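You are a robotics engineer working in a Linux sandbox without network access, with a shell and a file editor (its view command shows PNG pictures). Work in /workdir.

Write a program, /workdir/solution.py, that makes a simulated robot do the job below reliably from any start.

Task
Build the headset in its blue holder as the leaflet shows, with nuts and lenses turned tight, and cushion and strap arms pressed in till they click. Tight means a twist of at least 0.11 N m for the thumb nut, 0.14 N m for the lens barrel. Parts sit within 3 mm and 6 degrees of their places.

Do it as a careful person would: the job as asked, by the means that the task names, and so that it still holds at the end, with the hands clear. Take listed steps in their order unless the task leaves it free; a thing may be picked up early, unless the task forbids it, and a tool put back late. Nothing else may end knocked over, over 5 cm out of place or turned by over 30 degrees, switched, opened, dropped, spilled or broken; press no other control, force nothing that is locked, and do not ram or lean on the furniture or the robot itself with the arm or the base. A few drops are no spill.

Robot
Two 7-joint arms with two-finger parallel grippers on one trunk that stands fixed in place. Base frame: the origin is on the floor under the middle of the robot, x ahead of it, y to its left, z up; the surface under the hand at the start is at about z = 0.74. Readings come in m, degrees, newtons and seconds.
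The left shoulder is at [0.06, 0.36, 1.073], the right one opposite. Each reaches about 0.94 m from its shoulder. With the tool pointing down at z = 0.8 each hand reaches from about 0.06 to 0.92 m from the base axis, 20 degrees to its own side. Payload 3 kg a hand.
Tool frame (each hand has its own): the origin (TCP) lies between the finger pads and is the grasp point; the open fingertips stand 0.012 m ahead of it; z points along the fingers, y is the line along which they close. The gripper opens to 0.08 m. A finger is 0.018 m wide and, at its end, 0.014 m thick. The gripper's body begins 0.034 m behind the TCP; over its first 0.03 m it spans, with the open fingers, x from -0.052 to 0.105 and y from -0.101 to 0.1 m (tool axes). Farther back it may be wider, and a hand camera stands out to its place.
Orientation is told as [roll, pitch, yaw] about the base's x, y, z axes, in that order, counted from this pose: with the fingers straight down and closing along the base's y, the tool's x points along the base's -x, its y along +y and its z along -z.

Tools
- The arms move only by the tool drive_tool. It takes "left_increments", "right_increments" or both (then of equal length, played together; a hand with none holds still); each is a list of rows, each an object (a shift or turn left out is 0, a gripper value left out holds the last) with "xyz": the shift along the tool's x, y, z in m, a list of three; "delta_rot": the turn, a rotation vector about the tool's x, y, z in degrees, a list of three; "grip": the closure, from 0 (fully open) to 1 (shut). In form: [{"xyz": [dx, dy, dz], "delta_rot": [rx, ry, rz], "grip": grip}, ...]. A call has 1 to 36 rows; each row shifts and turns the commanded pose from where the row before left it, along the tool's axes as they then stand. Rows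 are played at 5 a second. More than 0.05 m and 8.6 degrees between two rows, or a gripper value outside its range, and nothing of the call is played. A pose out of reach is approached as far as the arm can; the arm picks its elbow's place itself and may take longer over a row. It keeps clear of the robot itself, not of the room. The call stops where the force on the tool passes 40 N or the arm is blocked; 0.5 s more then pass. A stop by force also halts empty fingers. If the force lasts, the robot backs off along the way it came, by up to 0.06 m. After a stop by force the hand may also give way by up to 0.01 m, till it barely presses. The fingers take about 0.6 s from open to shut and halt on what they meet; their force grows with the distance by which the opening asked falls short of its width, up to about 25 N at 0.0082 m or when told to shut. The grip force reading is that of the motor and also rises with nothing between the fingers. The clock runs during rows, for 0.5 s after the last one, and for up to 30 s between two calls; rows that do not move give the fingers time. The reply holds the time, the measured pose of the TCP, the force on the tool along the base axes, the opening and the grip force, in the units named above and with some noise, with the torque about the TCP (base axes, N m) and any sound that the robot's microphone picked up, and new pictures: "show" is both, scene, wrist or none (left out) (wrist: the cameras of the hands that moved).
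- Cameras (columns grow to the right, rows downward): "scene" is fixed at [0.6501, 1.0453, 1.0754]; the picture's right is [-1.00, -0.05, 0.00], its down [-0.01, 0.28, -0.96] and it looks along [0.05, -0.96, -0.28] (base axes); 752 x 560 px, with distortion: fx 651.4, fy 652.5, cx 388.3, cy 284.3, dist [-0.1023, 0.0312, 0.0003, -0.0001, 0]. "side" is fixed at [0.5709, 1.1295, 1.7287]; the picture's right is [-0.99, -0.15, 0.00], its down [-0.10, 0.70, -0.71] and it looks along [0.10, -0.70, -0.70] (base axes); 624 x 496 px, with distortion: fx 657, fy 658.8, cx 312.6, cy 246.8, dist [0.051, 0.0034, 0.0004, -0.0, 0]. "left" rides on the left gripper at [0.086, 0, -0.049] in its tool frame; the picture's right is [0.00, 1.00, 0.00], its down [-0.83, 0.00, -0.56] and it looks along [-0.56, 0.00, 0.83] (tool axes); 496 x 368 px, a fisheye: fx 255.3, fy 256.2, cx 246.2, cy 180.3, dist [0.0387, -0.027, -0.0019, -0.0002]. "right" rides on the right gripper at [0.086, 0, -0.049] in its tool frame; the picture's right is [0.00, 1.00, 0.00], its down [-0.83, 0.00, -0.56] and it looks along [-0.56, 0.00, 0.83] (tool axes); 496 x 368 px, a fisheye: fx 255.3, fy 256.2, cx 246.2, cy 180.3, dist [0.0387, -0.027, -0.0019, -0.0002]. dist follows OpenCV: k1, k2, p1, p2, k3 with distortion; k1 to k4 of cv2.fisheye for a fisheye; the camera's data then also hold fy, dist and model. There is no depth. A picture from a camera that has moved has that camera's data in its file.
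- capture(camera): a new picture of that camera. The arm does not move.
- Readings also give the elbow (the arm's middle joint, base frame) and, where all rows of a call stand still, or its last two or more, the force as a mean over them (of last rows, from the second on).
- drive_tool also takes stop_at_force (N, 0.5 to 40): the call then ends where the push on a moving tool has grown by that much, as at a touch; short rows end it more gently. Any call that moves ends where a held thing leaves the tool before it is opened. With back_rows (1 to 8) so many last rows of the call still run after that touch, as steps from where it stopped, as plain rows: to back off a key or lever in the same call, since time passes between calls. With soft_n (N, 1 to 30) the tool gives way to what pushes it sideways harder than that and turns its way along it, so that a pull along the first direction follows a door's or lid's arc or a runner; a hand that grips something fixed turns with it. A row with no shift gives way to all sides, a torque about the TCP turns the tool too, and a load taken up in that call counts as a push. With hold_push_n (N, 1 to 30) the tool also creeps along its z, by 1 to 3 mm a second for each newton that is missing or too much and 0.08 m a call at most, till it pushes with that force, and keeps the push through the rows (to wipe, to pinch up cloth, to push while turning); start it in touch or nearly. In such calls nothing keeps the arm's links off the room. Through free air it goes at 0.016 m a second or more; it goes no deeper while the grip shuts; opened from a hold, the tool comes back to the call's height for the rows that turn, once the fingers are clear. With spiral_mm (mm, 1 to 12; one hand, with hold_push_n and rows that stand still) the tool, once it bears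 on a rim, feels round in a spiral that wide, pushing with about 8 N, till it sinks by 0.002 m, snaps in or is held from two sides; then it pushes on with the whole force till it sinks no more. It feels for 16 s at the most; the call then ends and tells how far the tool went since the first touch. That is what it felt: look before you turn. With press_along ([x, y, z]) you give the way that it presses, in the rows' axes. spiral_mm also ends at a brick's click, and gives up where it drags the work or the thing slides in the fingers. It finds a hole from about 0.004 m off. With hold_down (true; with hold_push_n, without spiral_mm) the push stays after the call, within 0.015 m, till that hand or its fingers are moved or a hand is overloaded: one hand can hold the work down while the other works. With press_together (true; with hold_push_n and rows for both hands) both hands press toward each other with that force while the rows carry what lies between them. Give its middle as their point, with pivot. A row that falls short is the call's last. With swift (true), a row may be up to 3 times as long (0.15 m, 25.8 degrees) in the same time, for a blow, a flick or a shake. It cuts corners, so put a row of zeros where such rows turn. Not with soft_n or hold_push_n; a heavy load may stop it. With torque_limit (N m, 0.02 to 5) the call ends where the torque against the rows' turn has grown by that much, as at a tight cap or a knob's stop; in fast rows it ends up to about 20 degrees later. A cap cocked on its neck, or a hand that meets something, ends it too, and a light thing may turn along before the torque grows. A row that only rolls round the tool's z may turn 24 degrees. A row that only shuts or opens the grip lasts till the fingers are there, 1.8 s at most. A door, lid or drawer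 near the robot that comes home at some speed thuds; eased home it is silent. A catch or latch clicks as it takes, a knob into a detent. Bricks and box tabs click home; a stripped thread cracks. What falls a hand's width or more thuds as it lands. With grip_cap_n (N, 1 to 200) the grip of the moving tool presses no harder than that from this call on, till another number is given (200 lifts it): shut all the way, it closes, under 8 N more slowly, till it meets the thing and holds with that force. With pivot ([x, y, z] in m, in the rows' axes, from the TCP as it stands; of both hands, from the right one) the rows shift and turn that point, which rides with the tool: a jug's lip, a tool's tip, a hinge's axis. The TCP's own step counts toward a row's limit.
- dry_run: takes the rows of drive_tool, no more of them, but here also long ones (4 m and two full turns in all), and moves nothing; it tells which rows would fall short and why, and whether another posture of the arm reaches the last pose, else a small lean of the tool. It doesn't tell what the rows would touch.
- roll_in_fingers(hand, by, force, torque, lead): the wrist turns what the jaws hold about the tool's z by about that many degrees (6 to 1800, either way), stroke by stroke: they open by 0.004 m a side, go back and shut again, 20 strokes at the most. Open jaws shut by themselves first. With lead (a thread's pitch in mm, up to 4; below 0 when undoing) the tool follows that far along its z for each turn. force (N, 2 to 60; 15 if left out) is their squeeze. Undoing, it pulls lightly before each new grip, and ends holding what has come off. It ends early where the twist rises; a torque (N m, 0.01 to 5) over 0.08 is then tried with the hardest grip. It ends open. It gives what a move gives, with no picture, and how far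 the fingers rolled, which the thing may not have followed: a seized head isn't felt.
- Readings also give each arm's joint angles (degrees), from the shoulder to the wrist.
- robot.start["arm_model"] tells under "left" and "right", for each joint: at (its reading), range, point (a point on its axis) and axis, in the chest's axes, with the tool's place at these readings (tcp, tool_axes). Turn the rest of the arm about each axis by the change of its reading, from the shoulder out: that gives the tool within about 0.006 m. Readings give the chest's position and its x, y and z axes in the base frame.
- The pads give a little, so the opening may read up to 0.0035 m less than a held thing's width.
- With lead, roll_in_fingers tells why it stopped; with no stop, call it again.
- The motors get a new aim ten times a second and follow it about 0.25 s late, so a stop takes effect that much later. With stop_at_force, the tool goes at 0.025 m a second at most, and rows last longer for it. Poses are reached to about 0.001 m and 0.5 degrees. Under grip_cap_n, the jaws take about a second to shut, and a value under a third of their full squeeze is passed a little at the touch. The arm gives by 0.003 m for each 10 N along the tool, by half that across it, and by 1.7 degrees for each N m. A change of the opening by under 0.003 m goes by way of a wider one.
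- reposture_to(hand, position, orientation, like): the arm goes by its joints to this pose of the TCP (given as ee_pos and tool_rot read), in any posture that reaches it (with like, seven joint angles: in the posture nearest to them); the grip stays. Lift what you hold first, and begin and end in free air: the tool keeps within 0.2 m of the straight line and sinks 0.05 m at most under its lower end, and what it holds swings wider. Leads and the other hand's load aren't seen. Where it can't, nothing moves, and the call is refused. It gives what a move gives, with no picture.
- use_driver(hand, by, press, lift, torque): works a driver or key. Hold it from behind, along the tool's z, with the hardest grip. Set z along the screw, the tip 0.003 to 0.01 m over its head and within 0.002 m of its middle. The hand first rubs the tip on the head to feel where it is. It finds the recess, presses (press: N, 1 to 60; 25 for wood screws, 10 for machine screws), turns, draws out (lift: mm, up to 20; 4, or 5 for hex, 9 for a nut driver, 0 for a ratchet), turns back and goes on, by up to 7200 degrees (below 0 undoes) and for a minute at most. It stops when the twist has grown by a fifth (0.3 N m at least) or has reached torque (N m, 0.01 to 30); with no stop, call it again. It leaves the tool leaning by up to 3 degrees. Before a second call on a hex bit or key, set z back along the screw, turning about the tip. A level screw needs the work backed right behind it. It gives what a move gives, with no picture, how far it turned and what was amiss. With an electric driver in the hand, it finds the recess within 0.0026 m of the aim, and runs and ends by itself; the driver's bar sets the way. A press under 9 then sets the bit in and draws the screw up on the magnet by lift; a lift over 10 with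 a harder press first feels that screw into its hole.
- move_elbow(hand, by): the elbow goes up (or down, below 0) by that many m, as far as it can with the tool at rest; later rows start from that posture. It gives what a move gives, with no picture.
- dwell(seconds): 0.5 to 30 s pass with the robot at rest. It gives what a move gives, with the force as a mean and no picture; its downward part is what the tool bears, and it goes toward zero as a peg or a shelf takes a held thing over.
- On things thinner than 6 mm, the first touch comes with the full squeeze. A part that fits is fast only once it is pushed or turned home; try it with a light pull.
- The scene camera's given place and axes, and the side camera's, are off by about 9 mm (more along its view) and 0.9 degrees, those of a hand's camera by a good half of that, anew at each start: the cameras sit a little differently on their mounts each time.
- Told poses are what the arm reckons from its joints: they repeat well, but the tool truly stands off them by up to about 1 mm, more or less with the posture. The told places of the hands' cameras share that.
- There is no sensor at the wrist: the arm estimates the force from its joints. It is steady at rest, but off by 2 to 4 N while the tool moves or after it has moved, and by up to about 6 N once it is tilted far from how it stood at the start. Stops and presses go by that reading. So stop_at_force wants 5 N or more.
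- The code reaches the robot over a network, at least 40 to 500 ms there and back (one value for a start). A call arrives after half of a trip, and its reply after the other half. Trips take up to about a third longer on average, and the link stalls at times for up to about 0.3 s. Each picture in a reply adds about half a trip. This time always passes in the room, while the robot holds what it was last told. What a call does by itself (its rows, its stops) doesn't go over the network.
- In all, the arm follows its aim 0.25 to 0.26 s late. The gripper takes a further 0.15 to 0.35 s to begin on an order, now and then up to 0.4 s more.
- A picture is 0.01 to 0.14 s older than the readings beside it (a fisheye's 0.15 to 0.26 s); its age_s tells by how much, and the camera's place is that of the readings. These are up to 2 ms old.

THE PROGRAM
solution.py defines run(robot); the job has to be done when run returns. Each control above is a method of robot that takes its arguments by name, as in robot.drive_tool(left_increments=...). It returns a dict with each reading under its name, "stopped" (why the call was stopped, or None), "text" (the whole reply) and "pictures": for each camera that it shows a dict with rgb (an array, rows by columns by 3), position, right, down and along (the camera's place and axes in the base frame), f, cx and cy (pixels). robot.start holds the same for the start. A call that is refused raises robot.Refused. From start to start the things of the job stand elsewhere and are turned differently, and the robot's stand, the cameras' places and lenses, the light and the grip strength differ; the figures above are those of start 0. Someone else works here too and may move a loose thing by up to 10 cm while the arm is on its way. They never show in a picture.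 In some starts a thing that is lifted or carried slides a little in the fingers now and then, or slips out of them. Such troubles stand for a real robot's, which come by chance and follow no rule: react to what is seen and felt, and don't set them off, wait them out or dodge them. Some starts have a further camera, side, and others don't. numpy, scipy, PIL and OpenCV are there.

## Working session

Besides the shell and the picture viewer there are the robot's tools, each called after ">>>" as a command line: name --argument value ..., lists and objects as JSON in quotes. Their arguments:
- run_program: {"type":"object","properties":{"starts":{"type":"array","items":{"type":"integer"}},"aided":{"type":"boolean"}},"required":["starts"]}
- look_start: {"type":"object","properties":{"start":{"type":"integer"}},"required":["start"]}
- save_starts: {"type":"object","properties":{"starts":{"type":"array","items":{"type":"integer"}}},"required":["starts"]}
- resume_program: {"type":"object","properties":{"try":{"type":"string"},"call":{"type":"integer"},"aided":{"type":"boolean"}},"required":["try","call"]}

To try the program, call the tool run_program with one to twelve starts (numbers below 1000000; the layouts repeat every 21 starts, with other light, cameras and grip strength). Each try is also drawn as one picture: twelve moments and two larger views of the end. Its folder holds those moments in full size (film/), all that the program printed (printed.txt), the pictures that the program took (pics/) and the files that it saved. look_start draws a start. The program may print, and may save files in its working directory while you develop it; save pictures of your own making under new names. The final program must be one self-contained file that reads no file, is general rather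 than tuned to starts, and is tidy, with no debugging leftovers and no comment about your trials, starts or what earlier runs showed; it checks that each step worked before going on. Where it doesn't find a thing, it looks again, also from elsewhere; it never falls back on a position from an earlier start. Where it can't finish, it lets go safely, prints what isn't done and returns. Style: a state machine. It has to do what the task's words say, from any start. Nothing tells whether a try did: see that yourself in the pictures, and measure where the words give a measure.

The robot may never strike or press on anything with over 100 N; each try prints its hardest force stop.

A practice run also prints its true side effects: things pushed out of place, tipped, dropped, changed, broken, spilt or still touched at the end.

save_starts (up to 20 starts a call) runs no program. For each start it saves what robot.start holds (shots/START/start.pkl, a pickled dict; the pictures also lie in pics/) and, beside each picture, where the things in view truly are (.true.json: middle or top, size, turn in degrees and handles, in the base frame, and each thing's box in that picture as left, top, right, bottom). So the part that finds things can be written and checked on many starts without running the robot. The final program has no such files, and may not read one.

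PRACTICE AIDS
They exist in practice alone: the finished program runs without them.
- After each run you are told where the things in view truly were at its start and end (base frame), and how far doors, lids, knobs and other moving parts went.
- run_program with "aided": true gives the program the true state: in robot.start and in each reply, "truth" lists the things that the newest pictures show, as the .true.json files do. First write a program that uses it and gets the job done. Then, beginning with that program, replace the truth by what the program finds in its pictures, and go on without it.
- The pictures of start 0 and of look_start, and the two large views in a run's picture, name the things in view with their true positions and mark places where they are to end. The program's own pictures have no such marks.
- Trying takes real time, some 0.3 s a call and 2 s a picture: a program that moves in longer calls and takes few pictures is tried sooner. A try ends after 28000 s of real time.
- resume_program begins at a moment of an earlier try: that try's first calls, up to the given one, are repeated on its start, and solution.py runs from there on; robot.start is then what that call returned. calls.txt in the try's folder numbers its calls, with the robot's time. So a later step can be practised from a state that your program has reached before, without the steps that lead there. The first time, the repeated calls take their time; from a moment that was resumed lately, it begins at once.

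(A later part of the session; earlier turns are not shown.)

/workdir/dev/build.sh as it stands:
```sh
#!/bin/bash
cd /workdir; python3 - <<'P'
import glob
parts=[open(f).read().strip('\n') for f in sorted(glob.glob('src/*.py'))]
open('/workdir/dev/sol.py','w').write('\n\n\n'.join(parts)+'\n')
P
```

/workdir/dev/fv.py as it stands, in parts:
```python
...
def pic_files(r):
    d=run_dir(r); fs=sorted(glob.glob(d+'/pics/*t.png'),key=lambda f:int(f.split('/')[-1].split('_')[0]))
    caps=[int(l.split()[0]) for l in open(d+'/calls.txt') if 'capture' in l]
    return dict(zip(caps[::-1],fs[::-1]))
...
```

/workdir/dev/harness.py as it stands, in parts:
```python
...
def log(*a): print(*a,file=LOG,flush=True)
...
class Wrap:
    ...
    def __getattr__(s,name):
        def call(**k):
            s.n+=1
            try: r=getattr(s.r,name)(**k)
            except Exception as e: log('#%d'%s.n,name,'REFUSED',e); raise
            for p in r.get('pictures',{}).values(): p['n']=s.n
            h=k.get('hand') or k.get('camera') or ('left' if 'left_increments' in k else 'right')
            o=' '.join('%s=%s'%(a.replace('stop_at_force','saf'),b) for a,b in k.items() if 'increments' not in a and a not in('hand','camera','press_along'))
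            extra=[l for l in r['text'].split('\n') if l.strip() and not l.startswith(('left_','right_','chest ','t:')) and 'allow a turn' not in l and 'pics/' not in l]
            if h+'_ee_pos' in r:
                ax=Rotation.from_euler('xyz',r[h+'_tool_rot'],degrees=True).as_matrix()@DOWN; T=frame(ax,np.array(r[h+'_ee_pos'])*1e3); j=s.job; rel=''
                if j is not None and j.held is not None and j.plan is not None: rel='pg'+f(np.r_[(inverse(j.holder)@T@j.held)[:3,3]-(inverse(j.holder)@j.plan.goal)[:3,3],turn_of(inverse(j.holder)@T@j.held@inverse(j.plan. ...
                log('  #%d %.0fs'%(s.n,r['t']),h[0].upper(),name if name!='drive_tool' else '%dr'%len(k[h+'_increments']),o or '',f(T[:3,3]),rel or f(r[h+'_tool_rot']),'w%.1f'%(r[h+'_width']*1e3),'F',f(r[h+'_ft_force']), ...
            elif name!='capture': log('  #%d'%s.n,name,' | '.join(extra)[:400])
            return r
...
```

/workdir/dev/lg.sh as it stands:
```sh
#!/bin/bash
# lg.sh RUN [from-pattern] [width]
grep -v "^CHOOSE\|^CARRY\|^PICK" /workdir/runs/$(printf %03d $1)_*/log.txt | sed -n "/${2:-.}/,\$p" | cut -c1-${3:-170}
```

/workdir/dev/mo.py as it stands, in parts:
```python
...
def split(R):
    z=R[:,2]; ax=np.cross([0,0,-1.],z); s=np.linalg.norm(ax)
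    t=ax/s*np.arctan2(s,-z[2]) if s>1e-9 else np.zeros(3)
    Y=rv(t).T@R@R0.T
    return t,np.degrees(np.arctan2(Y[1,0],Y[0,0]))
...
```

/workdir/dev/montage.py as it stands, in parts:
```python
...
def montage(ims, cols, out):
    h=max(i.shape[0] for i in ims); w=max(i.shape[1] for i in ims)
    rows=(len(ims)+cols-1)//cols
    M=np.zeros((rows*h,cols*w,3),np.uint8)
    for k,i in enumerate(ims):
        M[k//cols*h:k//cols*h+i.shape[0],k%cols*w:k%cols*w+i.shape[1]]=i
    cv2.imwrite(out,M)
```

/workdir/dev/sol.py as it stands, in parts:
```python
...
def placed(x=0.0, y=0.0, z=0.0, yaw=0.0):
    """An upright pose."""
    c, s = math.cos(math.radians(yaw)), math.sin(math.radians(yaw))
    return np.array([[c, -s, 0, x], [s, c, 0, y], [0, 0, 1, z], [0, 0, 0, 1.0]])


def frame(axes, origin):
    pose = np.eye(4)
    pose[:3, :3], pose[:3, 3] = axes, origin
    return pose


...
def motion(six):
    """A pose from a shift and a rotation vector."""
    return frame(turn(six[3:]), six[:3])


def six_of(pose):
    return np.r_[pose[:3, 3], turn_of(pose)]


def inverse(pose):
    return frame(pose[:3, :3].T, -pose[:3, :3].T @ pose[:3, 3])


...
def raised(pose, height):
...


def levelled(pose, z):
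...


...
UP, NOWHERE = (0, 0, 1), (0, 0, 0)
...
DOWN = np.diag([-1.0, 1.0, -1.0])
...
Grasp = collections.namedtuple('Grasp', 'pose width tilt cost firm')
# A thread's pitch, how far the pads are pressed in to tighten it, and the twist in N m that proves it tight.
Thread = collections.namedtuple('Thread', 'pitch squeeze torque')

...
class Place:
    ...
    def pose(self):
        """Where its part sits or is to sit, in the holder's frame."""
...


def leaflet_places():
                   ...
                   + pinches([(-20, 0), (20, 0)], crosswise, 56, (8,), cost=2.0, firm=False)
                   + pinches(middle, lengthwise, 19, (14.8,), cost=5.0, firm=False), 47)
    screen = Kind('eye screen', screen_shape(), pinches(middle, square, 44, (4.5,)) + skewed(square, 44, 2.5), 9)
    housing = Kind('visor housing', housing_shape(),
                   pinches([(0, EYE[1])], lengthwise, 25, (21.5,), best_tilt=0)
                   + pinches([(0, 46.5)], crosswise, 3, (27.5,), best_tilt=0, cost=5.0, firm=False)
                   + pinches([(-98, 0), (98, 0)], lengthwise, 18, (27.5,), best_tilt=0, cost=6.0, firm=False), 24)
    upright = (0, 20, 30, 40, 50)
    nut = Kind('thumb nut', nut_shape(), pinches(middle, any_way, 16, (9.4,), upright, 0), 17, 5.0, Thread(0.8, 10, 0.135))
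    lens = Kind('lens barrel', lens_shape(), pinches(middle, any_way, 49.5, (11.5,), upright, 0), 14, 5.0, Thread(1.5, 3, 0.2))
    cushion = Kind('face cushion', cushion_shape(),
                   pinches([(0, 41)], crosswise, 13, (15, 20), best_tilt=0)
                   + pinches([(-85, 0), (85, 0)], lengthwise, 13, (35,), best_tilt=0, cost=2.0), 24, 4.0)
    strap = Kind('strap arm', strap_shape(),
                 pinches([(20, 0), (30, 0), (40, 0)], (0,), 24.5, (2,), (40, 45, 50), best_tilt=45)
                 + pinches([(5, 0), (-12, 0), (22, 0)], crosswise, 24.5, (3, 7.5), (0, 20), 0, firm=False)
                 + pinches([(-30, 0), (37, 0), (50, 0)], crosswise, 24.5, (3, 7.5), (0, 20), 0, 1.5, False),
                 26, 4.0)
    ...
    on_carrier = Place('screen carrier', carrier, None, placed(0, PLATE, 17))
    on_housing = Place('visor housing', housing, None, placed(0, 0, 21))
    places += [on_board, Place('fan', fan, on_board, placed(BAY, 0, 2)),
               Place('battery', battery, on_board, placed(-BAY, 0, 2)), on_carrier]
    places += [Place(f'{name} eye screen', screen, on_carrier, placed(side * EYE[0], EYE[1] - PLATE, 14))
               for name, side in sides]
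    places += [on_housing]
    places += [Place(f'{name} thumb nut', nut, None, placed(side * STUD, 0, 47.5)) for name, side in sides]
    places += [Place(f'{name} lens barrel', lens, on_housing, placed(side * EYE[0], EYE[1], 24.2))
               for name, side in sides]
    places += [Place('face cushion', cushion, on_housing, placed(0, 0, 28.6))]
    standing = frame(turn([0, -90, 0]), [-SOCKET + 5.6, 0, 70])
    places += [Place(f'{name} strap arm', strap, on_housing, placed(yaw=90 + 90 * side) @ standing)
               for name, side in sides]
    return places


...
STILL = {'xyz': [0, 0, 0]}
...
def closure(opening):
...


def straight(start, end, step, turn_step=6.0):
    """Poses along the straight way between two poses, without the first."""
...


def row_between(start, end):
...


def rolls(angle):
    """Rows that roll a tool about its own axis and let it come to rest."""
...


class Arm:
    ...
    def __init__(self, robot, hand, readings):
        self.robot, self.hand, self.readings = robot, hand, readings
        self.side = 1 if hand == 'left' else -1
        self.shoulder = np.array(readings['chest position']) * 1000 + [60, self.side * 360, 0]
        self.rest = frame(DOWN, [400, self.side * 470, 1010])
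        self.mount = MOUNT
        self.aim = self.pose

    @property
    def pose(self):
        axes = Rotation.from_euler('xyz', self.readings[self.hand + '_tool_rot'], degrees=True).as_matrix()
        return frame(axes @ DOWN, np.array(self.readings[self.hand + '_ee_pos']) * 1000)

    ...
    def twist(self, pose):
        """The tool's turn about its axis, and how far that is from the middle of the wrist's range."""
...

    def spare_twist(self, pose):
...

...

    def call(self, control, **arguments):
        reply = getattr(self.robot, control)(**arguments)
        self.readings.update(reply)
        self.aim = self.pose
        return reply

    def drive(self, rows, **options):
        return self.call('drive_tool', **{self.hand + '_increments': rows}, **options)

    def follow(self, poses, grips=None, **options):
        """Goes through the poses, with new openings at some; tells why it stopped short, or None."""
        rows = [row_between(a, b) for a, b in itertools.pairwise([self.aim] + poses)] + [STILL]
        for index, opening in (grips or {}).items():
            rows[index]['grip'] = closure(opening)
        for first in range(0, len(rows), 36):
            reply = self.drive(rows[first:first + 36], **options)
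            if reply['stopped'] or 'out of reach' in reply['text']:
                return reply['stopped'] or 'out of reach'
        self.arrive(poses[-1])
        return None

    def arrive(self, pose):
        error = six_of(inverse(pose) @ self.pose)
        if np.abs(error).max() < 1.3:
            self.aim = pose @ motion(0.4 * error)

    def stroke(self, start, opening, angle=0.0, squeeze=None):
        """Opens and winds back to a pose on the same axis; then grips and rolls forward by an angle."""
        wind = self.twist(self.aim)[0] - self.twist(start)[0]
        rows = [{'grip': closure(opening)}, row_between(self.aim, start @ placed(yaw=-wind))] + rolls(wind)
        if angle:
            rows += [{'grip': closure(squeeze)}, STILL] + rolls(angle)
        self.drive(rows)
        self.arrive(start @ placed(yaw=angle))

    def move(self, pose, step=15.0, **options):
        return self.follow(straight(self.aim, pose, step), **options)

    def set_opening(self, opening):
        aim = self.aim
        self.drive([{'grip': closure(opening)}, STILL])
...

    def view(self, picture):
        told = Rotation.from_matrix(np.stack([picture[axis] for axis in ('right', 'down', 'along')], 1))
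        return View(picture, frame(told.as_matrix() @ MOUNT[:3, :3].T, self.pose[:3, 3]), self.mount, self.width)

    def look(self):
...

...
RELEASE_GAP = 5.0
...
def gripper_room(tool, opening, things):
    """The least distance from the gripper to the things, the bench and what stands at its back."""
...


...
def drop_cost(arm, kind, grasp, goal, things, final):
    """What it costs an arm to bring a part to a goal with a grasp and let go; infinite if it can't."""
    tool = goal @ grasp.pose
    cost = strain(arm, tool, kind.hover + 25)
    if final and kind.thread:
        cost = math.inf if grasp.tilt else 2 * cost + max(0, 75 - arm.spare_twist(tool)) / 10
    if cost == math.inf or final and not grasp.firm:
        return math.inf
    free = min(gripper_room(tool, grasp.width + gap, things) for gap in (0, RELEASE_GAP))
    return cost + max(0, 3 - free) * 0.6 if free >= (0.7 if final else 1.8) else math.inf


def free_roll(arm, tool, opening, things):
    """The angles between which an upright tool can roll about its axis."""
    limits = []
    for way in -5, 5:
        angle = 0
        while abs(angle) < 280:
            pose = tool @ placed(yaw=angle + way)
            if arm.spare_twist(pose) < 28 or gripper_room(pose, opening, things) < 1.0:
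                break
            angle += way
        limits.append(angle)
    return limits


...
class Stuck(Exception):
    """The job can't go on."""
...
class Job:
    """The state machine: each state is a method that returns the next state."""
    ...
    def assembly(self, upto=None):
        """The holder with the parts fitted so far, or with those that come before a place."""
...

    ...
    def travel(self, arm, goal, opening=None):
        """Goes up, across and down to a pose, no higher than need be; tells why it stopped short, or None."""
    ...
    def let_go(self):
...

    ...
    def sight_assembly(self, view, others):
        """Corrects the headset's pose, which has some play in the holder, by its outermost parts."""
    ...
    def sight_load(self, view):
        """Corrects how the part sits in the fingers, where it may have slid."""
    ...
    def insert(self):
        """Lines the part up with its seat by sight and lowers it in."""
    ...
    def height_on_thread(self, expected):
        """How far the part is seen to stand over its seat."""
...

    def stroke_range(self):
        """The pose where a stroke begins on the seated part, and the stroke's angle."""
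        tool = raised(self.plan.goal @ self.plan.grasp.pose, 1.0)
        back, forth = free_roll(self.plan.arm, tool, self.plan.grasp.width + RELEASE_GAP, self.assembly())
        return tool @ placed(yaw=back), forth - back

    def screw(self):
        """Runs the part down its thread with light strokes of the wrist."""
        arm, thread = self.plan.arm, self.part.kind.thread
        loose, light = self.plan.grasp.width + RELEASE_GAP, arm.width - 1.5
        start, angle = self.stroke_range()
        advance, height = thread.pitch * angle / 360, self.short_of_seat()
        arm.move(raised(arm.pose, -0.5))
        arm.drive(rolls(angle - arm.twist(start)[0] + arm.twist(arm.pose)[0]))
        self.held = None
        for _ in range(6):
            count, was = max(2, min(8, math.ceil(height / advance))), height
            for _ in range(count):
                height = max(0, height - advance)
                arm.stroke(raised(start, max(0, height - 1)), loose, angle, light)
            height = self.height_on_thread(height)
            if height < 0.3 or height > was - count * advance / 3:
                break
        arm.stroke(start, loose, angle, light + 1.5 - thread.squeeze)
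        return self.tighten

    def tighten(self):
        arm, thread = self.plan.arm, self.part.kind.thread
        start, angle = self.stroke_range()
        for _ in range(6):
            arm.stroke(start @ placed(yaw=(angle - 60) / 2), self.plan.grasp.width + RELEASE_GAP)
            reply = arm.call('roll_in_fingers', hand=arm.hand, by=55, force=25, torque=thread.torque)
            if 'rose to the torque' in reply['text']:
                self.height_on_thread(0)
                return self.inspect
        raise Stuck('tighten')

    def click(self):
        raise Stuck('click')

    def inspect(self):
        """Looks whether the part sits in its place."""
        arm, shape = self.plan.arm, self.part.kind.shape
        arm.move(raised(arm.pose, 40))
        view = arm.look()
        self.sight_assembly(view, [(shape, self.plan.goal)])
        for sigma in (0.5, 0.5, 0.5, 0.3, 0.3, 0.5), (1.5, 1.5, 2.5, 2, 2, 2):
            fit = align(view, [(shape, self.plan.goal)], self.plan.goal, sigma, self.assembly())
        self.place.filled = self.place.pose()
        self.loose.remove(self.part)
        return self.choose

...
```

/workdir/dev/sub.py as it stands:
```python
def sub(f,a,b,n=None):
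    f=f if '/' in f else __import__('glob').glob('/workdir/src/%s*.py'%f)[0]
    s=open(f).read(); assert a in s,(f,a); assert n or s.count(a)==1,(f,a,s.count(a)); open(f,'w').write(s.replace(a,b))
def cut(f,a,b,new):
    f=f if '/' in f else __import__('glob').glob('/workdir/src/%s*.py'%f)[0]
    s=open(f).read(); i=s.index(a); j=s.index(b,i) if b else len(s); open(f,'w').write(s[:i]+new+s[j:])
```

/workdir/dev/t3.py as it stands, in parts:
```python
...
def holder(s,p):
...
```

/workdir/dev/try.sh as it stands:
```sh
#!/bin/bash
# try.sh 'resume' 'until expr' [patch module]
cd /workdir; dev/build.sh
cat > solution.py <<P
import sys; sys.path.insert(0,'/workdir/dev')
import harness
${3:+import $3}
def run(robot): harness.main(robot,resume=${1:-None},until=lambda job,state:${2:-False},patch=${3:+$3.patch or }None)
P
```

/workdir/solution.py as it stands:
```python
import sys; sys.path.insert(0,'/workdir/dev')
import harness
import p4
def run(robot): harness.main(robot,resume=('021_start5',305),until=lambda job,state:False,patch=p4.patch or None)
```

```bash
cd /workdir; dev/lg.sh 22 . 250
```

```text
resumed ('021_start5', 305) screw
SCREW @305
     fit p306 lens barrel sup 0.60 n119 [0.23 -0.08 0.10 -0.02 0.28 -0.00]
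     fit p306 lens barrel sup 0.62 n117 [0.40 -0.08 0.04 -0.02 0.33 -0.00]
     fit p306 visor housing sup 0.51 n518 [1.19 0.29 -0.11 0.01 -0.01 0.58]
      TRUE [{'centre': [0.768, 0.032, 0.799], 'yaw': -90.0, 'tilt': 0, 'foot_top_z': [0.788, 0.81]}]
range 120 (-19.653839609667244, 50.18590575632197) (-30.49991273349309, 39.35250207830103)
  #308 748s L 2r  [767.6 31.9 812.0] pg[-0.13 -1.30 2.59 -0.64 -0.07 -0.64] w48.5 F [-5.4 1.5 3.8] Tz -0.03 q7 0 
  #309 750s L 6r  [767.8 32.1 810.9] pg[-0.34 -0.08 1.49 -0.40 0.69 -109.14] w49.0 F [-4.2 1.7 -1.4] Tz 0.45 q7 -103 
      TRUE [{'centre': [0.768, 0.033, 0.797], 'yaw': 179.0, 'tilt': 0, 'foot_top_z': [0.786, 0.808]}]
  #311 756s L 18r  [768.6 32.9 810.5] [-0.1 -0.2 -140.4] w49.4 F [-6.2 1.3 1.9] Tz 0.11 q7 -105 
      TRUE [{'centre': [0.768, 0.033, 0.797], 'yaw': 179.0, 'tilt': 1, 'foot_top_z': [0.786, 0.808]}]
     fit p313 lens barrel sup 0.18 n95 [-0.03 0.20 -1.16 -0.00 0.00 -0.00]
  #314 764s L 18r  [768.1 31.8 810.2] [0.0 0.0 -140.5] w49.4 F [-4.1 0.8 2.1] Tz 0.20 q7 -106 
      TRUE [{'centre': [0.769, 0.033, 0.798], 'yaw': 179.0, 'tilt': 1, 'foot_top_z': [0.786, 0.809]}]
     fit p316 lens barrel sup 0.22 n94 [0.13 0.07 -1.63 0.00 0.00 0.00]
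  #317 771s L 18r  [768.3 32.4 810.7] [0.1 0.1 -139.8] w49.4 F [-4.4 2.1 0.8] Tz 0.09 q7 -105 
      TRUE [{'centre': [0.769, 0.033, 0.798], 'yaw': 179.0, 'tilt': 1, 'foot_top_z': [0.786, 0.809]}]
     fit p319 lens barrel sup 0.22 n96 [-0.13 0.15 -1.53 0.00 0.00 0.00]
  #320 778s L 18r  [768.5 31.9 810.8] [-0.1 -0.1 -139.8] w49.4 F [-5.0 0.0 2.6] Tz 0.02 q7 -106 
      TRUE [{'centre': [0.769, 0.033, 0.798], 'yaw': 179.0, 'tilt': 2, 'foot_top_z': [0.786, 0.81]}]
     fit p322 lens barrel sup 0.22 n93 [0.07 0.11 -1.25 0.00 0.00 0.00]
  #323 785s L 18r  [768.9 33.0 810.3] [0.1 -0.2 -139.5] w49.4 F [-3.0 0.7 0.1] Tz -0.01 q7 -106 
      TRUE [{'centre': [0.768, 0.033, 0.797], 'yaw': 179.0, 'tilt': 1, 'foot_top_z': [0.786, 0.808]}]
     fit p325 lens barrel sup 0.18 n94 [-0.11 0.14 -0.32 -0.00 -0.00 0.00]
  #326 792s L 18r  [768.3 32.0 810.5] [-0.2 0.1 -139.9] w49.4 F [-6.1 -1.1 1.0] Tz 0.03 q7 -106 
      TRUE [{'centre': [0.769, 0.033, 0.798], 'yaw': 179.0, 'tilt': 2, 'foot_top_z': [0.786, 0.81]}]
     fit p328 lens barrel sup 0.23 n94 [-0.10 0.29 -1.57 -0.00 0.00 -0.00]
  #329 798s L 18r  [768.1 32.0 810.4] [-0.1 -0.1 -139.5] w49.4 F [-4.9 1.5 1.2] Tz 0.16 q7 -106 
      TRUE [{'centre': [0.769, 0.033, 0.798], 'yaw': 179.0, 'tilt': 1, 'foot_top_z': [0.786, 0.809]}]
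     fit p331 lens barrel sup 0.10 n94 [-0.01 0.13 -0.96 -0.00 -0.00 -0.00]
  #332 805s L 18r  [768.4 32.2 810.1] [-0.1 0.2 -139.3] w49.4 F [-4.9 -0.9 1.7] Tz 0.22 q7 -106 
      TRUE [{'centre': [0.769, 0.033, 0.798], 'yaw': 179.0, 'tilt': 2, 'foot_top_z': [0.786, 0.809]}]
     fit p334 lens barrel sup 0.23 n95 [-0.11 0.18 -1.61 -0.00 0.00 -0.00]
  #335 812s L 18r  [768.5 32.0 809.9] [0.1 0.1 -139.8] w49.4 F [-4.3 1.4 1.1] Tz 0.12 q7 -107 
      TRUE [{'centre': [0.769, 0.033, 0.798], 'yaw': 179.0, 'tilt': 1, 'foot_top_z': [0.786, 0.809]}]
     fit p337 lens barrel sup 0.23 n94 [0.06 0.06 -1.46 0.00 0.00 0.00]
  #338 816s L 8r  [769.8 31.7 810.1] [-0.1 -0.3 -39.5] w54.4 F [0.0 -1.0 -0.8] Tz 0.10 q7 -12 
  #339 828s L roll_in_fingers by=55 torque=0.2 force=25 [769.0 31.3 809.9] [-0.1 -0.3 -42.3] w73.9 F [0.9 -1.1 -0.7] Tz 0.04 q7 -15 fingers rolled: 1.0 | strokes: 2 | stopped: the twist at the wrist rose to the torque asked for
      TRUE [{'centre': [0.768, 0.033, 0.797], 'yaw': -178.0, 'tilt': 0, 'foot_top_z': [0.786, 0.808]}]
  #341 830s L 4r  [768.4 31.9 810.5] [-0.1 -0.3 -39.4] w55.0 F [0.8 -1.2 -0.4] Tz 0.09 q7 -12 
  #342 843s L roll_in_fingers by=55 torque=0.3 force=25 [768.0 31.5 810.5] [0.0 -0.2 -48.8] w73.7 F [1.6 0.2 -1.7] Tz -0.03 q7 -21 fingers rolled: 2.0 | strokes: 2 | stopped: the twist at the wrist rose to the torque asked for
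      TRUE [{'centre': [0.768, 0.033, 0.797], 'yaw': -178.0, 'tilt': 0, 'foot_top_z': [0.786, 0.808]}]
  #344 845s L 4r  [768.2 32.0 810.4] [0.0 -0.2 -39.5] w54.7 F [1.9 -0.3 0.0] Tz 0.00 q7 -12 
  #345 858s L roll_in_fingers by=55 torque=0.4 force=25 [767.6 31.7 810.4] [0.0 -0.1 -49.2] w73.7 F [1.0 -0.7 -0.2] Tz 0.23 q7 -21 fingers rolled: 2.0 | strokes: 2 | stopped: the twist at the wrist rose to the torque asked for
      TRUE [{'centre': [0.767, 0.032, 0.797], 'yaw': -178.0, 'tilt': 0, 'foot_top_z': [0.786, 0.808]}]
  #347 860s L 4r  [769.0 31.8 809.8] [0.0 -0.1 -39.7] w54.7 F [2.5 -0.1 0.1] Tz 0.04 q7 -12 
  #348 873s L roll_in_fingers by=55 torque=0.5 force=25 [768.5 31.5 810.0] [0.0 -0.2 -50.3] w73.6 F [2.0 1.5 0.1] Tz -0.03 q7 -22 fingers rolled: 2.0 | strokes: 2 | stopped: the twist at the wrist rose to the torque asked for
      TRUE [{'centre': [0.768, 0.033, 0.797], 'yaw': -178.0, 'tilt': 0, 'foot_top_z': [0.786, 0.808]}]
  #350 875s L 4r  [768.7 32.0 809.8] [0.0 -0.2 -39.4] w54.6 F [2.4 0.8 1.2] Tz 0.00 q7 -12 
  #351 888s L roll_in_fingers by=55 torque=0.7 force=25 [768.2 32.0 810.0] [-0.1 -0.2 -61.1] w73.8 F [1.0 0.0 0.1] Tz 0.04 q7 -33 fingers rolled: 10.0 | strokes: 2 | stopped: the twist at the wrist rose to the torque asked for
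      TRUE [{'centre': [0.768, 0.033, 0.797], 'yaw': -178.0, 'tilt': 0, 'foot_top_z': [0.786, 0.808]}]
STUCK test
```

```bash
cd /workdir; python3 - <<'P'
import sys; sys.path.insert(0,'dev')
from sub import *
sub('35','''# A thread's pitch, how far the pads are pressed in to tighten it, and the twist in N m that proves it tight.
Thread = collections.namedtuple('Thread', 'pitch squeeze torque')''','''# How many degrees a thread takes to come home, and the twist in N m that proves it tight.
Thread = collections.namedtuple('Thread', 'angle torque')''')
sub('35',"17, 5.0, Thread(0.8, 10, 0.135))","17, 5.0, Thread(2250, 0.135))")
sub('35',"14, 5.0, Thread(1.5, 3, 0.2))","14, 2.0, Thread(90, 0.25))")
sub('35',"EYE[1], 24.2))","EYE[1], 24.9))")
sub('35',"any_way, 49.5, (11.5,)","any_way, 49, (11,)")
cut('70','    def stroke_range(self):','    def inspect(self):','''    def stroke_range(self):
        """The pose where a stroke begins on the seated part, and the stroke's angle."""
        tool = raised(self.plan.goal @ self.plan.grasp.pose, 1.0)
        back, forth = free_roll(self.plan.arm, tool, self.plan.grasp.width, self.assembly())
        return tool @ placed(yaw=back), forth - back

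    def screw(self):
        """Starts the part on its thread."""
        arm, thread = self.plan.arm, self.part.kind.thread
        start, angle = self.stroke_range()
        ahead = angle - arm.twist(start)[0] + arm.twist(arm.pose)[0]
        arm.move(raised(arm.pose, -0.5))
        arm.drive(rolls(min(ahead, 0.7 * thread.angle)))
        return self.run_down if thread.angle > 2 * angle else self.tighten

    def run_down(self):
        """Runs the part down a long thread with light strokes of the wrist, and ends with a firm one."""
        arm, kind = self.plan.arm, self.part.kind
        loose, light = self.plan.grasp.width + RELEASE_GAP, self.plan.grasp.width - 2
        start, angle = self.stroke_range()
        advance, height = kind.proud * angle / kind.thread.angle, kind.proud
        for _ in range(4):
            count, was = max(2, round(height / advance)), height
            for _ in range(count):
                height = max(0, height - advance)
                arm.stroke(raised(start, max(0, height - 1)), loose, angle, light)
            height = self.height_on_thread(height)
            if height < 0.4 or height > was - count * advance / 3:
                break
        arm.stroke(start, loose, angle, 0)
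        return self.tighten

    def tighten(self):
        """Turns the part on until the wrist feels the twist that it needs."""
        arm, thread = self.plan.arm, self.part.kind.thread
        start, angle = self.stroke_range()
        self.held = None
        for _ in range(8):
            arm.stroke(start @ placed(yaw=max(0, angle - 75) / 2), self.plan.grasp.width + RELEASE_GAP)
            reply = arm.call('roll_in_fingers', hand=arm.hand, by=55, force=25, torque=thread.torque)
            if 'rose to the torque' in reply['text']:
                return self.inspect
        raise Stuck('tighten')

    def click(self):
        """Presses the part in until it clicks."""
        arm = self.plan.arm
        arm.move(raised(self.plan.goal @ inverse(self.held), -10), 1, stop_at_force=30)
        self.sight_load(arm.look())
        arm.move(raised(arm.pose, 2))
        self.let_go()
        return self.inspect

''')
sub('60','''def free_roll(arm, tool, opening, things):
    """The angles between which an upright tool can roll about its axis."""
''','''def free_roll(arm, tool, width, things):
    """The angles between which an upright tool can roll about a round part and open from it."""
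''')
sub('60','''            if arm.spare_twist(pose) < 28 or gripper_room(pose, opening, things) < 1.0:''','''            if arm.spare_twist(pose) < 28 or min(gripper_room(pose, width * k, things) for k in (1.0, 1.55)) < 1.0:''')
sub('60','''        cost = math.inf if grasp.tilt else 2 * cost + max(0, 75 - arm.spare_twist(tool)) / 10
''','''        ahead = all(gripper_room(tool @ placed(yaw=yaw), 1.55 * grasp.width, things) > 1 for yaw in (0, 25, 50))
        cost = 2 * cost + max(0, 80 - arm.spare_twist(tool)) / 10 if ahead and not grasp.tilt else math.inf
''')
sub('dev/harness.py','''            elif name!='capture':''','''            if name=='capture' and 'truth' in r and s.job.plan is not None:
                j=s.job; T=r['truth']; T=T['things'] if isinstance(T,dict) else T; w=j.part.kind.name.split()[-1]; near=j.plan.arm.pose[:2,3]
                hit=sorted([t for t in T if t['name'].endswith(w)],key=lambda t:np.hypot(*(np.array(t['centre'][:2])*1e3-near)))[:1]
                for t in hit: log('      TRUE',t['name'],t['centre'],'yaw',t['yaw'],'tilt',t['tilt'],t['foot_top_z'])
            elif h+'_ee_pos' not in r and name!='capture':''')
P
cat > dev/p4.py <<'P'
from sol import *
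def patch(job,log):
    loc=inverse(job.holder)@job.plan.goal; job.holder=levelled(job.holder,740); job.plan=job.plan._replace(goal=raised(job.holder@loc,.7))
    arm=job.plan.arm; view=arm.look(); job.sight_load(view); job.sight_assembly(view,[(job.part.kind.shape,view.tool@job.held)])
P
dev/try.sh "('021_start5',305)" "state=='choose' and job.place.name=='face cushion' and job.place.filled is not None" p4
```

```text
(no output)
```

>>> resume_program --try "021_start5" --call 305 --aided true

```text
start 5: the program ran to its end; ended at 843 s after 42 calls; force stops 0; side effects: none; picture: runs/023_start5/film.png
truly, at the start (base frame, m): main board middle [0.792, 0.453, 0.746], turned 154.0 degrees; flat battery middle [0.647, 0.131, 0.745], turned -57.0 degrees; cooling fan middle [0.699, 0.288, 0.745], turned 75.0 degrees; screen carrier middle [0.823, 0.218, 0.749], turned -84.0 degrees; visor housing middle [0.848, -0.279, 0.757], turned -86.0 degrees; camera module middle [0.581, -0.024, 0.748], turned 126.0 degrees; eye screen middle [0.582, 0.456, 0.745], turned 6.0 degrees; camera module middle [0.603, 0.253, 0.748], turned -8.0 degrees; eye screen middle [0.926, 0.264, 0.745], turned -59.0 degrees; thumb nut middle [0.836, -0.14, 0.748], turned -37.0 degrees; lens barrel middle [0.584, -0.13, 0.751], turned -61.0 degrees; strap arm middle [0.578, 0.095, 0.745], turned 99.0 degrees; thumb nut middle [0.678, -0.453, 0.748], turned -76.0 degrees; lens barrel middle [0.581, -0.288, 0.751], turned -120.0 degrees; strap arm middle [0.665, 0.006, 0.745], turned -109.0 degrees; face cushion middle [0.703, -0.251, 0.767], turned -78.0 degrees
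truly, at the end (base frame, m): visor housing middle [0.761, 0.001, 0.779], turned -89.0 degrees; eye screen middle [0.768, -0.03, 0.778], turned 1.0 degrees; thumb nut middle [0.761, -0.072, 0.796], turned -81.0 degrees; lens barrel middle [0.767, 0.034, 0.797], turned -178.0 degrees; strap arm middle [0.578, 0.095, 0.745], turned 99.0 degrees; thumb nut middle [0.759, 0.074, 0.796], turned 155.0 degrees; lens barrel middle [0.768, -0.03, 0.797], turned -74.0 degrees; strap arm middle [0.63, 0.201, 0.745], turned 180.0 degrees; face cushion middle [0.761, 0.002, 0.819], turned -89.0 degrees; front cover middle [0.76, 0.001, 0.775], turned -89.0 degrees; leaflet middle [1.024, -0.035, 0.873], turned -90.0 degrees
done ['face cushion'] calls 347 real 85
```

```bash
cd /workdir; dev/lg.sh 23 . 250
```

```text
resumed ('021_start5', 305) screw
      TRUE lens barrel [0.768, 0.032, 0.799] yaw -90.0 tilt 0 [0.788, 0.81]
     fit p306 lens barrel sup 0.58 n118 [0.24 -0.09 0.10 -0.03 0.27 -0.00]
     fit p306 lens barrel sup 0.60 n118 [0.42 -0.10 0.05 -0.02 0.31 0.00]
     fit p306 visor housing sup 0.51 n518 [1.27 0.16 -0.01 0.01 -0.01 0.58]
SCREW @306
  #307 748s L 2r  [767.5 31.8 812.1] pg[-0.10 -1.26 2.00 -0.63 -0.08 -0.65] w48.5 F [-5.6 1.6 3.7] Tz -0.04 q7 0 
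  #308 749s L 4r  [768.0 32.5 810.4] pg[-1.00 -0.13 0.30 -0.38 0.29 -63.45] w48.5 F [-1.9 1.5 -3.6] Tz -0.01 q7 -59 
TIGHTEN @308
  #309 751s L 6r  [769.5 31.1 812.0] [0.0 -0.2 -42.1] w54.5 F [0.2 0.7 -2.7] Tz 0.07 q7 -11 
  #310 765s L roll_in_fingers by=55 force=25 torque=0.25 [768.3 30.9 811.0] [-0.1 -0.2 -73.2] w73.6 F [0.1 -0.7 1.3] Tz 0.01 q7 -41 fingers rolled: 20.0 | strokes: 2 | stopped: the twist at the wrist rose to the torque asked for
INSPECT @310
  #311 767s L 4r  [767.9 30.9 850.3] [-0.1 -0.2 -73.2] w73.6 F [-0.6 0.4 0.3] Tz -0.04 q7 -41 
      TRUE lens barrel [0.768, 0.033, 0.797] yaw -179.0 tilt 0 [0.786, 0.808]
     fit p312 visor housing sup 0.58 n677 [-1.78 -0.36 -0.25 0.01 -0.00 0.04]
     fit p312 lens barrel sup 0.17 n112 [0.10 0.09 0.05 -0.01 0.01 -0.00]
     fit p312 lens barrel sup 0.18 n112 [0.99 -0.75 -0.71 1.45 1.16 -0.13]
APPROACH @312 right lens barrel <- lens barrel right tilt 0 final cost 0.8 open 63 [581.3 -288.9 0.0]
  #313 776s L 20r  [401.1 470.2 1010.4] [0.1 0.2 0.1] w73.6 F [0.5 0.4 0.5] Tz -0.02 q7 -20 
  #314 780s R 14r  [581.0 -289.4 807.7] [0.0 0.3 0.1] w63.4 F [-1.5 0.0 0.4] Tz -0.07 q7 17 
      TRUE lens barrel [0.581, -0.288, 0.751] yaw -120.0 tilt 0 [0.74, 0.761]
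     fit p315 lens barrel sup 0.57 n132 [-0.56 0.88 -0.06 -0.00 0.00 -0.00]
  #316 781s R 3r  [580.7 -288.2 785.0] [0.0 0.2 0.1] w63.4 F [-0.4 0.3 0.6] Tz 0.11 q7 18 
  #317 783s R 7r saf=8.0 [581.0 -288.6 762.7] [-0.2 -0.1 0.1] w63.4 F [-0.5 0.4 1.8] Tz 0.23 q7 19 
  #318 785s R 2r  [580.9 -288.6 762.6] [-0.2 -0.1 0.1] w48.6 F [0.0 0.6 1.8] Tz 0.24 q7 19 
      TRUE lens barrel [0.581, -0.288, 0.751] yaw -120.0 tilt 0 [0.74, 0.762]
     fit p319 lens barrel sup 0.55 n119 [-0.86 -0.17 -0.13 -0.00 0.02 -0.00]
  #320 792s R 29r  [768.2 -30.3 830.7] pg[0.14 0.45 22.07 0.16 -0.01 -0.20] w48.4 F [-0.3 -2.2 -1.2] Tz -0.02 q7 -98 
INSERT @320
      TRUE lens barrel [0.768, -0.03, 0.819] yaw 13.0 tilt 0 [0.808, 0.83]
     fit p321 lens barrel sup 0.47 n119 [0.02 -0.03 -0.12 -0.01 0.13 0.00]
     fit p321 lens barrel sup 0.49 n117 [0.30 -0.02 -0.31 -0.02 0.16 -0.00]
     fit p321 visor housing sup 0.50 n466 [-0.71 -0.27 -0.01 -0.00 0.01 -0.24]
  #322 793s R 2r  [767.5 -30.4 823.6] pg[0.90 0.20 14.85 0.25 -0.10 0.05] w48.4 F [-0.2 1.1 1.3] Tz 0.04 q7 -98 
  #323 796s R 10r saf=8.0 [768.2 -30.8 810.7] pg[1.25 0.73 1.95 -0.18 0.04 0.05] w48.4 F [-0.1 0.2 0.1] Tz 0.17 q7 -98 STOP 9 force
      TRUE lens barrel [0.768, -0.031, 0.799] yaw 13.0 tilt 0 [0.788, 0.81]
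     fit p324 lens barrel sup 0.43 n117 [0.05 0.02 -0.04 0.04 0.16 -0.00]
     fit p324 lens barrel sup 0.44 n117 [0.25 0.03 -0.05 0.03 0.46 -0.00]
     fit p324 visor housing sup 0.43 n468 [0.52 -0.24 -0.25 0.00 0.01 -0.19]
SCREW @324
  #325 797s R 2r  [768.2 -30.8 810.7] pg[0.73 1.06 1.91 -0.09 -0.10 0.23] w48.4 F [-0.7 -2.7 -0.1] Tz 0.19 q7 -98 
  #326 799s R 4r  [767.7 -31.0 809.4] pg[0.72 -0.46 0.61 -0.13 -0.04 -62.87] w48.4 F [-1.7 -3.6 -2.0] Tz -0.05 q7 -38 
TIGHTEN @326
  #327 801s R 6r  [767.8 -30.2 810.7] [0.4 -0.3 125.1] w54.4 F [-0.8 -1.1 0.8] Tz 0.27 q7 -89 
  #328 814s R roll_in_fingers by=55 force=25 torque=0.25 [767.3 -30.1 810.5] [0.5 -0.1 97.1] w73.4 F [-0.5 -1.2 -0.1] Tz 0.12 q7 -63 fingers rolled: 20.0 | strokes: 2 | stopped: the twist at the wrist rose to the torque asked for
INSPECT @328
  #329 816s R 4r  [767.5 -30.1 850.8] [0.5 -0.1 97.1] w73.4 F [0.8 0.0 -1.9] Tz 0.16 q7 -63 
      TRUE lens barrel [0.767, -0.031, 0.797] yaw -74.0 tilt 0 [0.786, 0.808]
     fit p330 visor housing sup 0.51 n733 [-0.47 -0.73 -0.18 0.00 -0.00 0.47]
     fit p330 lens barrel sup 0.43 n130 [-0.08 0.07 -0.15 -0.00 -0.02 -0.00]
     fit p330 lens barrel sup 0.43 n130 [0.10 -0.06 -0.36 -0.07 -0.20 -0.02]
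APPROACH @330 face cushion <- face cushion right tilt 0 final cost 2.0 open 27 [702.9 -252.5 -78.3]
  #331 820s R 14r  [720.6 -336.1 831.4] [-0.1 -0.1 11.7] w27.5 F [-0.3 0.4 -0.7] Tz 0.16 q7 -4 
      TRUE face cushion [0.703, -0.251, 0.767] yaw -78.0 tilt 0 [0.74, 0.794]
     fit p332 face cushion sup 0.44 n285 [-1.24 0.22 -0.08 -0.03 0.00 -0.32]
  #333 821s R 3r  [719.8 -334.6 809.0] [-0.1 -0.1 11.2] w27.5 F [0.3 -2.7 0.2] Tz 0.18 q7 -2 
  #334 823s R 7r saf=8.0 [719.5 -334.6 786.5] [-0.1 -0.1 11.2] w27.5 F [-0.8 -0.1 3.0] Tz 0.01 q7 -2 
  #335 825s R 2r  [719.5 -334.5 786.3] [-0.1 0.0 11.3] w13.8 F [-2.3 -0.1 1.7] Tz 0.10 q7 -2 
      TRUE face cushion [0.704, -0.251, 0.767] yaw -78.0 tilt 0 [0.74, 0.794]
     fit p336 face cushion sup 0.48 n187 [-0.25 0.15 -0.03 -0.03 -0.03 0.41]
  #337 829s R 16r  [759.5 -83.8 867.1] pg[-0.15 -0.07 31.62 -0.03 0.27 0.04] w13.8 F [-1.3 -1.3 0.9] Tz 0.13 q7 26 
INSERT @337
      TRUE face cushion [0.76, 0.001, 0.849] yaw -90.0 tilt 0 [0.821, 0.877]
     fit p338 face cushion sup 0.48 n186 [0.02 -0.04 -0.04 -0.10 0.12 -0.16]
     fit p338 face cushion sup 0.51 n187 [0.38 -0.14 -0.44 -0.01 0.54 -0.45]
     fit p338 visor housing sup 0.44 n663 [0.19 0.43 -0.43 0.00 -0.01 0.08]
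  #339 830s R 2r  [759.6 -83.3 859.2] pg[-0.72 -0.23 23.53 -0.15 0.17 -0.20] w13.8 F [-0.3 0.0 1.2] Tz 0.10 q7 26 
  #340 834s R 14r saf=8.0 [760.3 -83.8 837.3] pg[-0.22 -0.43 1.63 -0.15 0.17 0.40] w13.8 F [-0.7 -0.2 1.8] Tz 0.26 q7 26 STOP 14 force
      TRUE face cushion [0.76, 0.001, 0.819] yaw -89.0 tilt 1 [0.791, 0.847]
     fit p341 face cushion sup 0.49 n158 [0.05 0.05 0.06 0.18 -0.05 -0.10]
     fit p341 face cushion sup 0.47 n156 [0.18 0.08 0.44 0.28 0.51 -0.02]
     fit p341 visor housing sup 0.38 n565 [-0.14 0.04 -0.60 -0.00 -0.01 -0.07]
CLICK @341
  #342 838s R 13r saf=30 [761.3 -83.7 837.0] pg[-0.29 1.31 1.52 0.40 0.25 0.27] w13.8 F [-6.5 -4.9 20.5] Tz 0.30 q7 26 
      TRUE face cushion [0.761, 0.002, 0.819] yaw -89.0 tilt 1 [0.791, 0.847]
     fit p343 face cushion sup 0.48 n157 [0.02 0.04 0.07 -0.02 0.15 0.11]
     fit p343 face cushion sup 0.43 n156 [0.10 0.02 0.51 0.07 0.85 0.17]
  #344 839s R 2r  [761.4 -83.7 837.0] pg[-0.31 1.14 1.55 0.25 0.23 0.38] w13.8 F [-4.7 -4.1 17.3] Tz 0.33 q7 26 
  #345 841s R 2r  [762.1 -84.1 836.8] [0.0 -0.5 0.6] w18.7 F [-2.2 0.8 -1.7] Tz 0.10 q7 26 
INSPECT @345
  #346 842s R 4r  [761.1 -83.6 867.2] [-0.3 -0.4 0.3] w18.7 F [0.2 -0.8 0.6] Tz 0.10 q7 26 
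      TRUE face cushion [0.761, 0.002, 0.819] yaw -89.0 tilt 0 [0.792, 0.846]
     fit p347 visor housing sup 0.36 n634 [0.32 0.39 -0.17 -0.00 -0.01 0.05]
     fit p347 face cushion sup 0.50 n233 [-0.72 0.67 1.11 -0.06 -0.16 0.24]
     fit p347 face cushion sup 0.53 n229 [-0.34 0.13 1.83 -0.38 -0.32 0.25]
```

```bash
cd /workdir; python3 - <<'P'
import sys; sys.path.insert(0,'dev')
from fv import *
pf=pic_files(23); ims=[]
for n,(x0,y0,x1,y1) in ((341,(0,0,496,368)),(347,(0,0,496,368)),(312,(0,0,496,368)),(330,(0,0,496,368))):
    im=cv2.imread(pf[n])[y0:y1,x0:x1]; im=(255*(im/255.)**.7).astype(np.uint8); ims.append(cv2.resize(im,(744,552),interpolation=cv2.INTER_CUBIC))
montage(ims,2,'v/a.png')
P
ls v | head -50
```

```text
a.png
b.png
c.png
```

View /workdir/v/a.png

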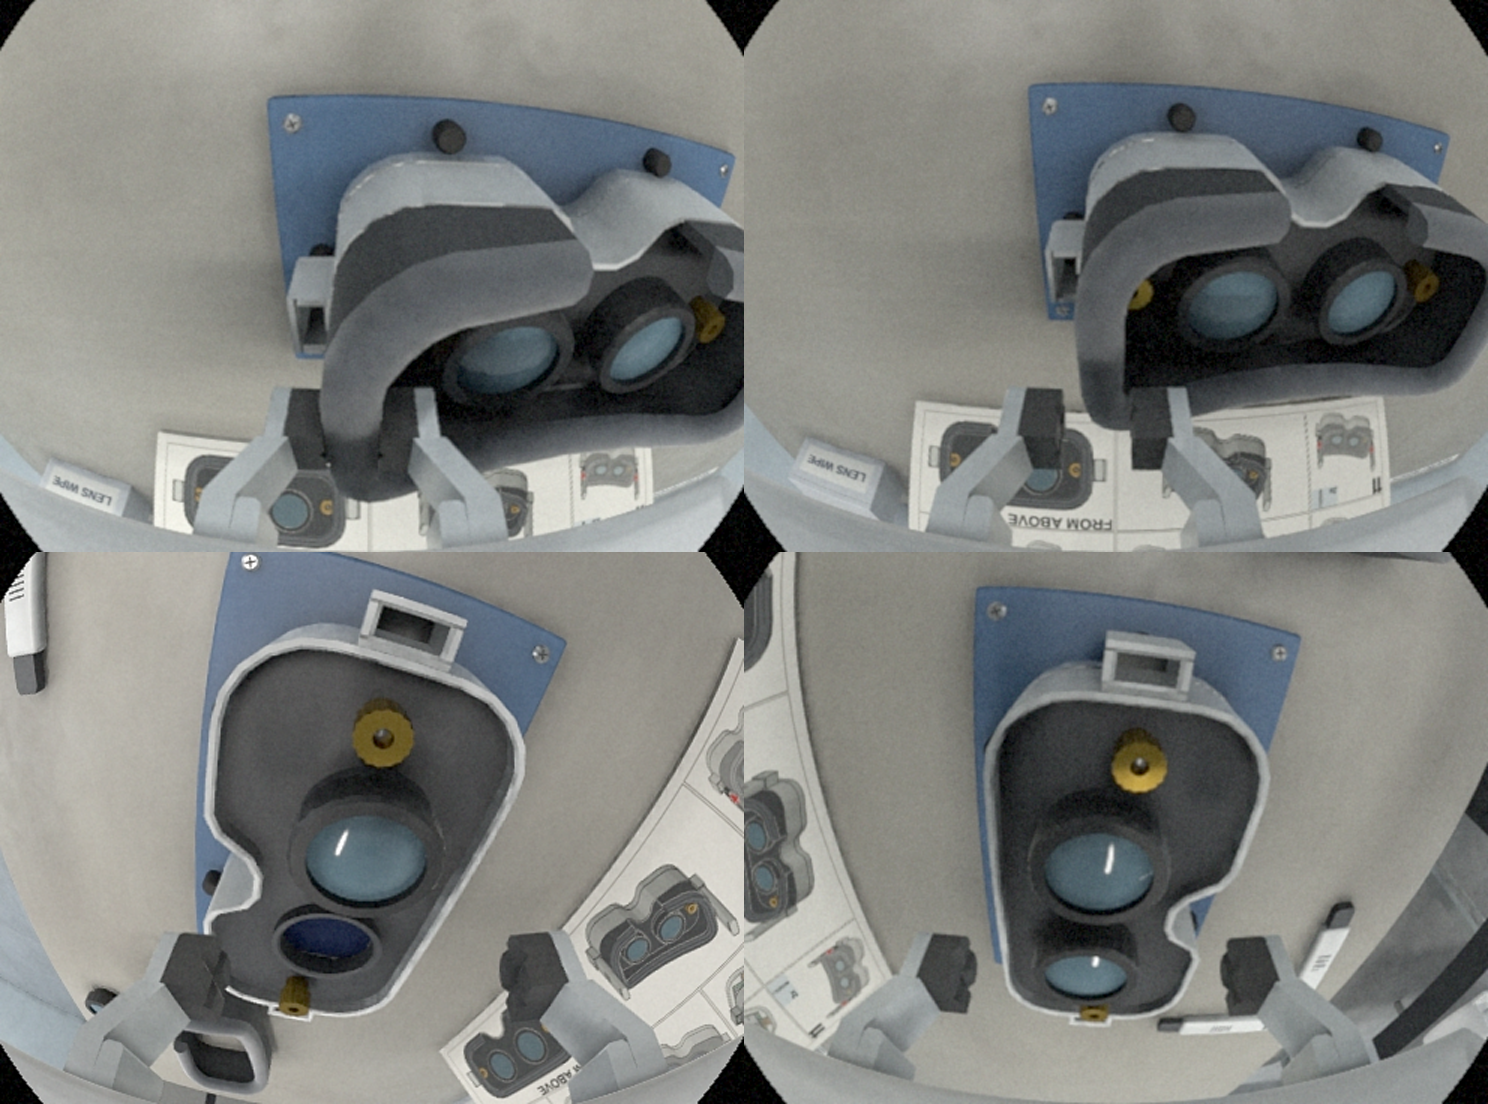

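```bash
cd /workdir; python3 - <<'P'
import sys; sys.path.insert(0,'dev')
from sub import *
cut('50','    def call(self, control','    def view(self, picture):','''    def call(self, control, **arguments):
        reply = getattr(self.robot, control)(**arguments)
        self.readings.update(reply)
        self.clicked |= 'click' in reply['text']
        self.aim = self.pose
        return reply

    def drive(self, rows, **options):
        """Plays rows; tells why they stopped short, or None."""
        for first in range(0, len(rows), 36):
            aim = self.aim
            reply = self.call('drive_tool', **{self.hand + '_increments': rows[first:first + 36]}, **options)
            if reply['stopped'] or 'out of reach' in reply['text']:
                return reply['stopped'] or 'out of reach'
            for row in rows[first:first + 36]:
                aim = aim @ motion(np.r_[np.array(row.get('xyz', NOWHERE)) * 1000, row.get('delta_rot', NOWHERE)])
            error = six_of(inverse(aim) @ self.pose)
            self.aim = aim @ motion(0.4 * error) if np.abs(error).max() < 1.3 else aim
        return None

    def follow(self, poses, grips=None, **options):
        """Goes through the poses, with new openings at some."""
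        rows = [row_between(a, b) for a, b in itertools.pairwise([self.aim] + poses)] + [dict(STILL)]
        for index, opening in (grips or {}).items():
            rows[index]['grip'] = closure(opening)
        return self.drive(rows, **options)

    def move(self, pose, step=15.0, **options):
        return self.follow(straight(self.aim, pose, step), **options)

    def set_opening(self, opening):
        self.drive([{'grip': closure(opening)}, STILL])

    def stroke(self, start, opening, angle=0.0, squeeze=None):
        """Opens and winds back to a pose on the same axis; then grips and rolls forward by an angle."""
        wind = self.twist(self.aim)[0] - self.twist(start)[0]
        rows = [{'grip': closure(opening)}, row_between(self.aim, start @ placed(yaw=-wind))] + rolls(wind)
        if angle:
            rows += [{'grip': closure(squeeze)}, STILL] + rolls(angle)
        return self.drive(rows)

''')
sub('50','''        self.aim = self.pose

    @property
    def pose''','''        self.aim = self.pose
        self.clicked = False

    @property
    def pose''')
P
cat > dev/p5.py <<'P'
from sol import *
def patch(job,log):
    def click(job):
        arm=job.plan.arm; g=job.plan.goal; base=arm.pose
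        arm.move(raised(base,-16),1,stop_at_force=34); arm.look()
        arm.move(raised(base,0.5),4); job.let_go(); arm.move(raised(arm.pose,40)); arm.look()
        for u,v,yaw,w,z in ((0,41,0,0,33),(40,0,0,68,38),(-40,0,0,68,38),(0,0,-38,80,35)):
            if arm.clicked: break
            T=g@placed(u,v,z+12,yaw)@frame(DOWN,[0,0,0])
            T=min((T,T@placed(yaw=180)),key=lambda T:-arm.spare_twist(T))
            job.travel(arm,raised(T,30),w); arm.set_opening(w)
            arm.move(raised(T,-8),2,stop_at_force=8); log('touch',(inverse(g)@arm.pose)[:3,3]-[0,0,12])
            arm.move(raised(arm.pose,-14),1,stop_at_force=28); arm.look()
            arm.move(raised(T,30)); arm.look()
        raise Stuck('test')
    Job.click=click
P
dev/try.sh "('023_start5',341)" "False" p5
```

```text
(no output)
```

>>> resume_program --try "023_start5" --call 341 --aided true

```text
start 5: the program ran to its end; ended at 893 s after 34 calls; force stops 0; side effects: none; picture: runs/024_start5/film.png
truly, at the start (base frame, m): main board middle [0.792, 0.453, 0.746], turned 154.0 degrees; flat battery middle [0.647, 0.131, 0.745], turned -57.0 degrees; cooling fan middle [0.699, 0.288, 0.745], turned 75.0 degrees; screen carrier middle [0.823, 0.218, 0.749], turned -84.0 degrees; visor housing middle [0.848, -0.279, 0.757], turned -86.0 degrees; camera module middle [0.581, -0.024, 0.748], turned 126.0 degrees; eye screen middle [0.582, 0.456, 0.745], turned 6.0 degrees; camera module middle [0.603, 0.253, 0.748], turned -8.0 degrees; eye screen middle [0.926, 0.264, 0.745], turned -59.0 degrees; thumb nut middle [0.836, -0.14, 0.748], turned -37.0 degrees; lens barrel middle [0.584, -0.13, 0.751], turned -61.0 degrees; strap arm middle [0.578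, 0.095, 0.745], turned 99.0 degrees; thumb nut middle [0.678, -0.453, 0.748], turned -76.0 degrees; lens barrel middle [0.581, -0.288, 0.751], turned -120.0 degrees; strap arm middle [0.665, 0.006, 0.745], turned -109.0 degrees; face cushion middle [0.703, -0.251, 0.767], turned -78.0 degrees
truly, at the end (base frame, m): screen carrier middle [0.766, 0.001, 0.767], turned -90.0 degrees; visor housing middle [0.761, 0.001, 0.779], turned -90.0 degrees; eye screen middle [0.768, -0.031, 0.778], turned 0.0 degrees; thumb nut middle [0.76, -0.072, 0.796], turned -81.0 degrees; lens barrel middle [0.767, 0.033, 0.797], turned -179.0 degrees; strap arm middle [0.578, 0.095, 0.745], turned 99.0 degrees; thumb nut middle [0.76, 0.074, 0.796], turned 154.0 degrees; lens barrel middle [0.768, -0.031, 0.797], turned -73.0 degrees; strap arm middle [0.63, 0.201, 0.745], turned 180.0 degrees; face cushion middle [0.761, 0.001, 0.818], turned -90.0 degrees; front cover middle [0.76, 0.001, 0.775], turned -90.0 degrees; leaflet middle [1.024, -0.035, 0.873], turned -90.0 degrees
STUCK test
done ['right lens barrel'] calls 375 real 48
```

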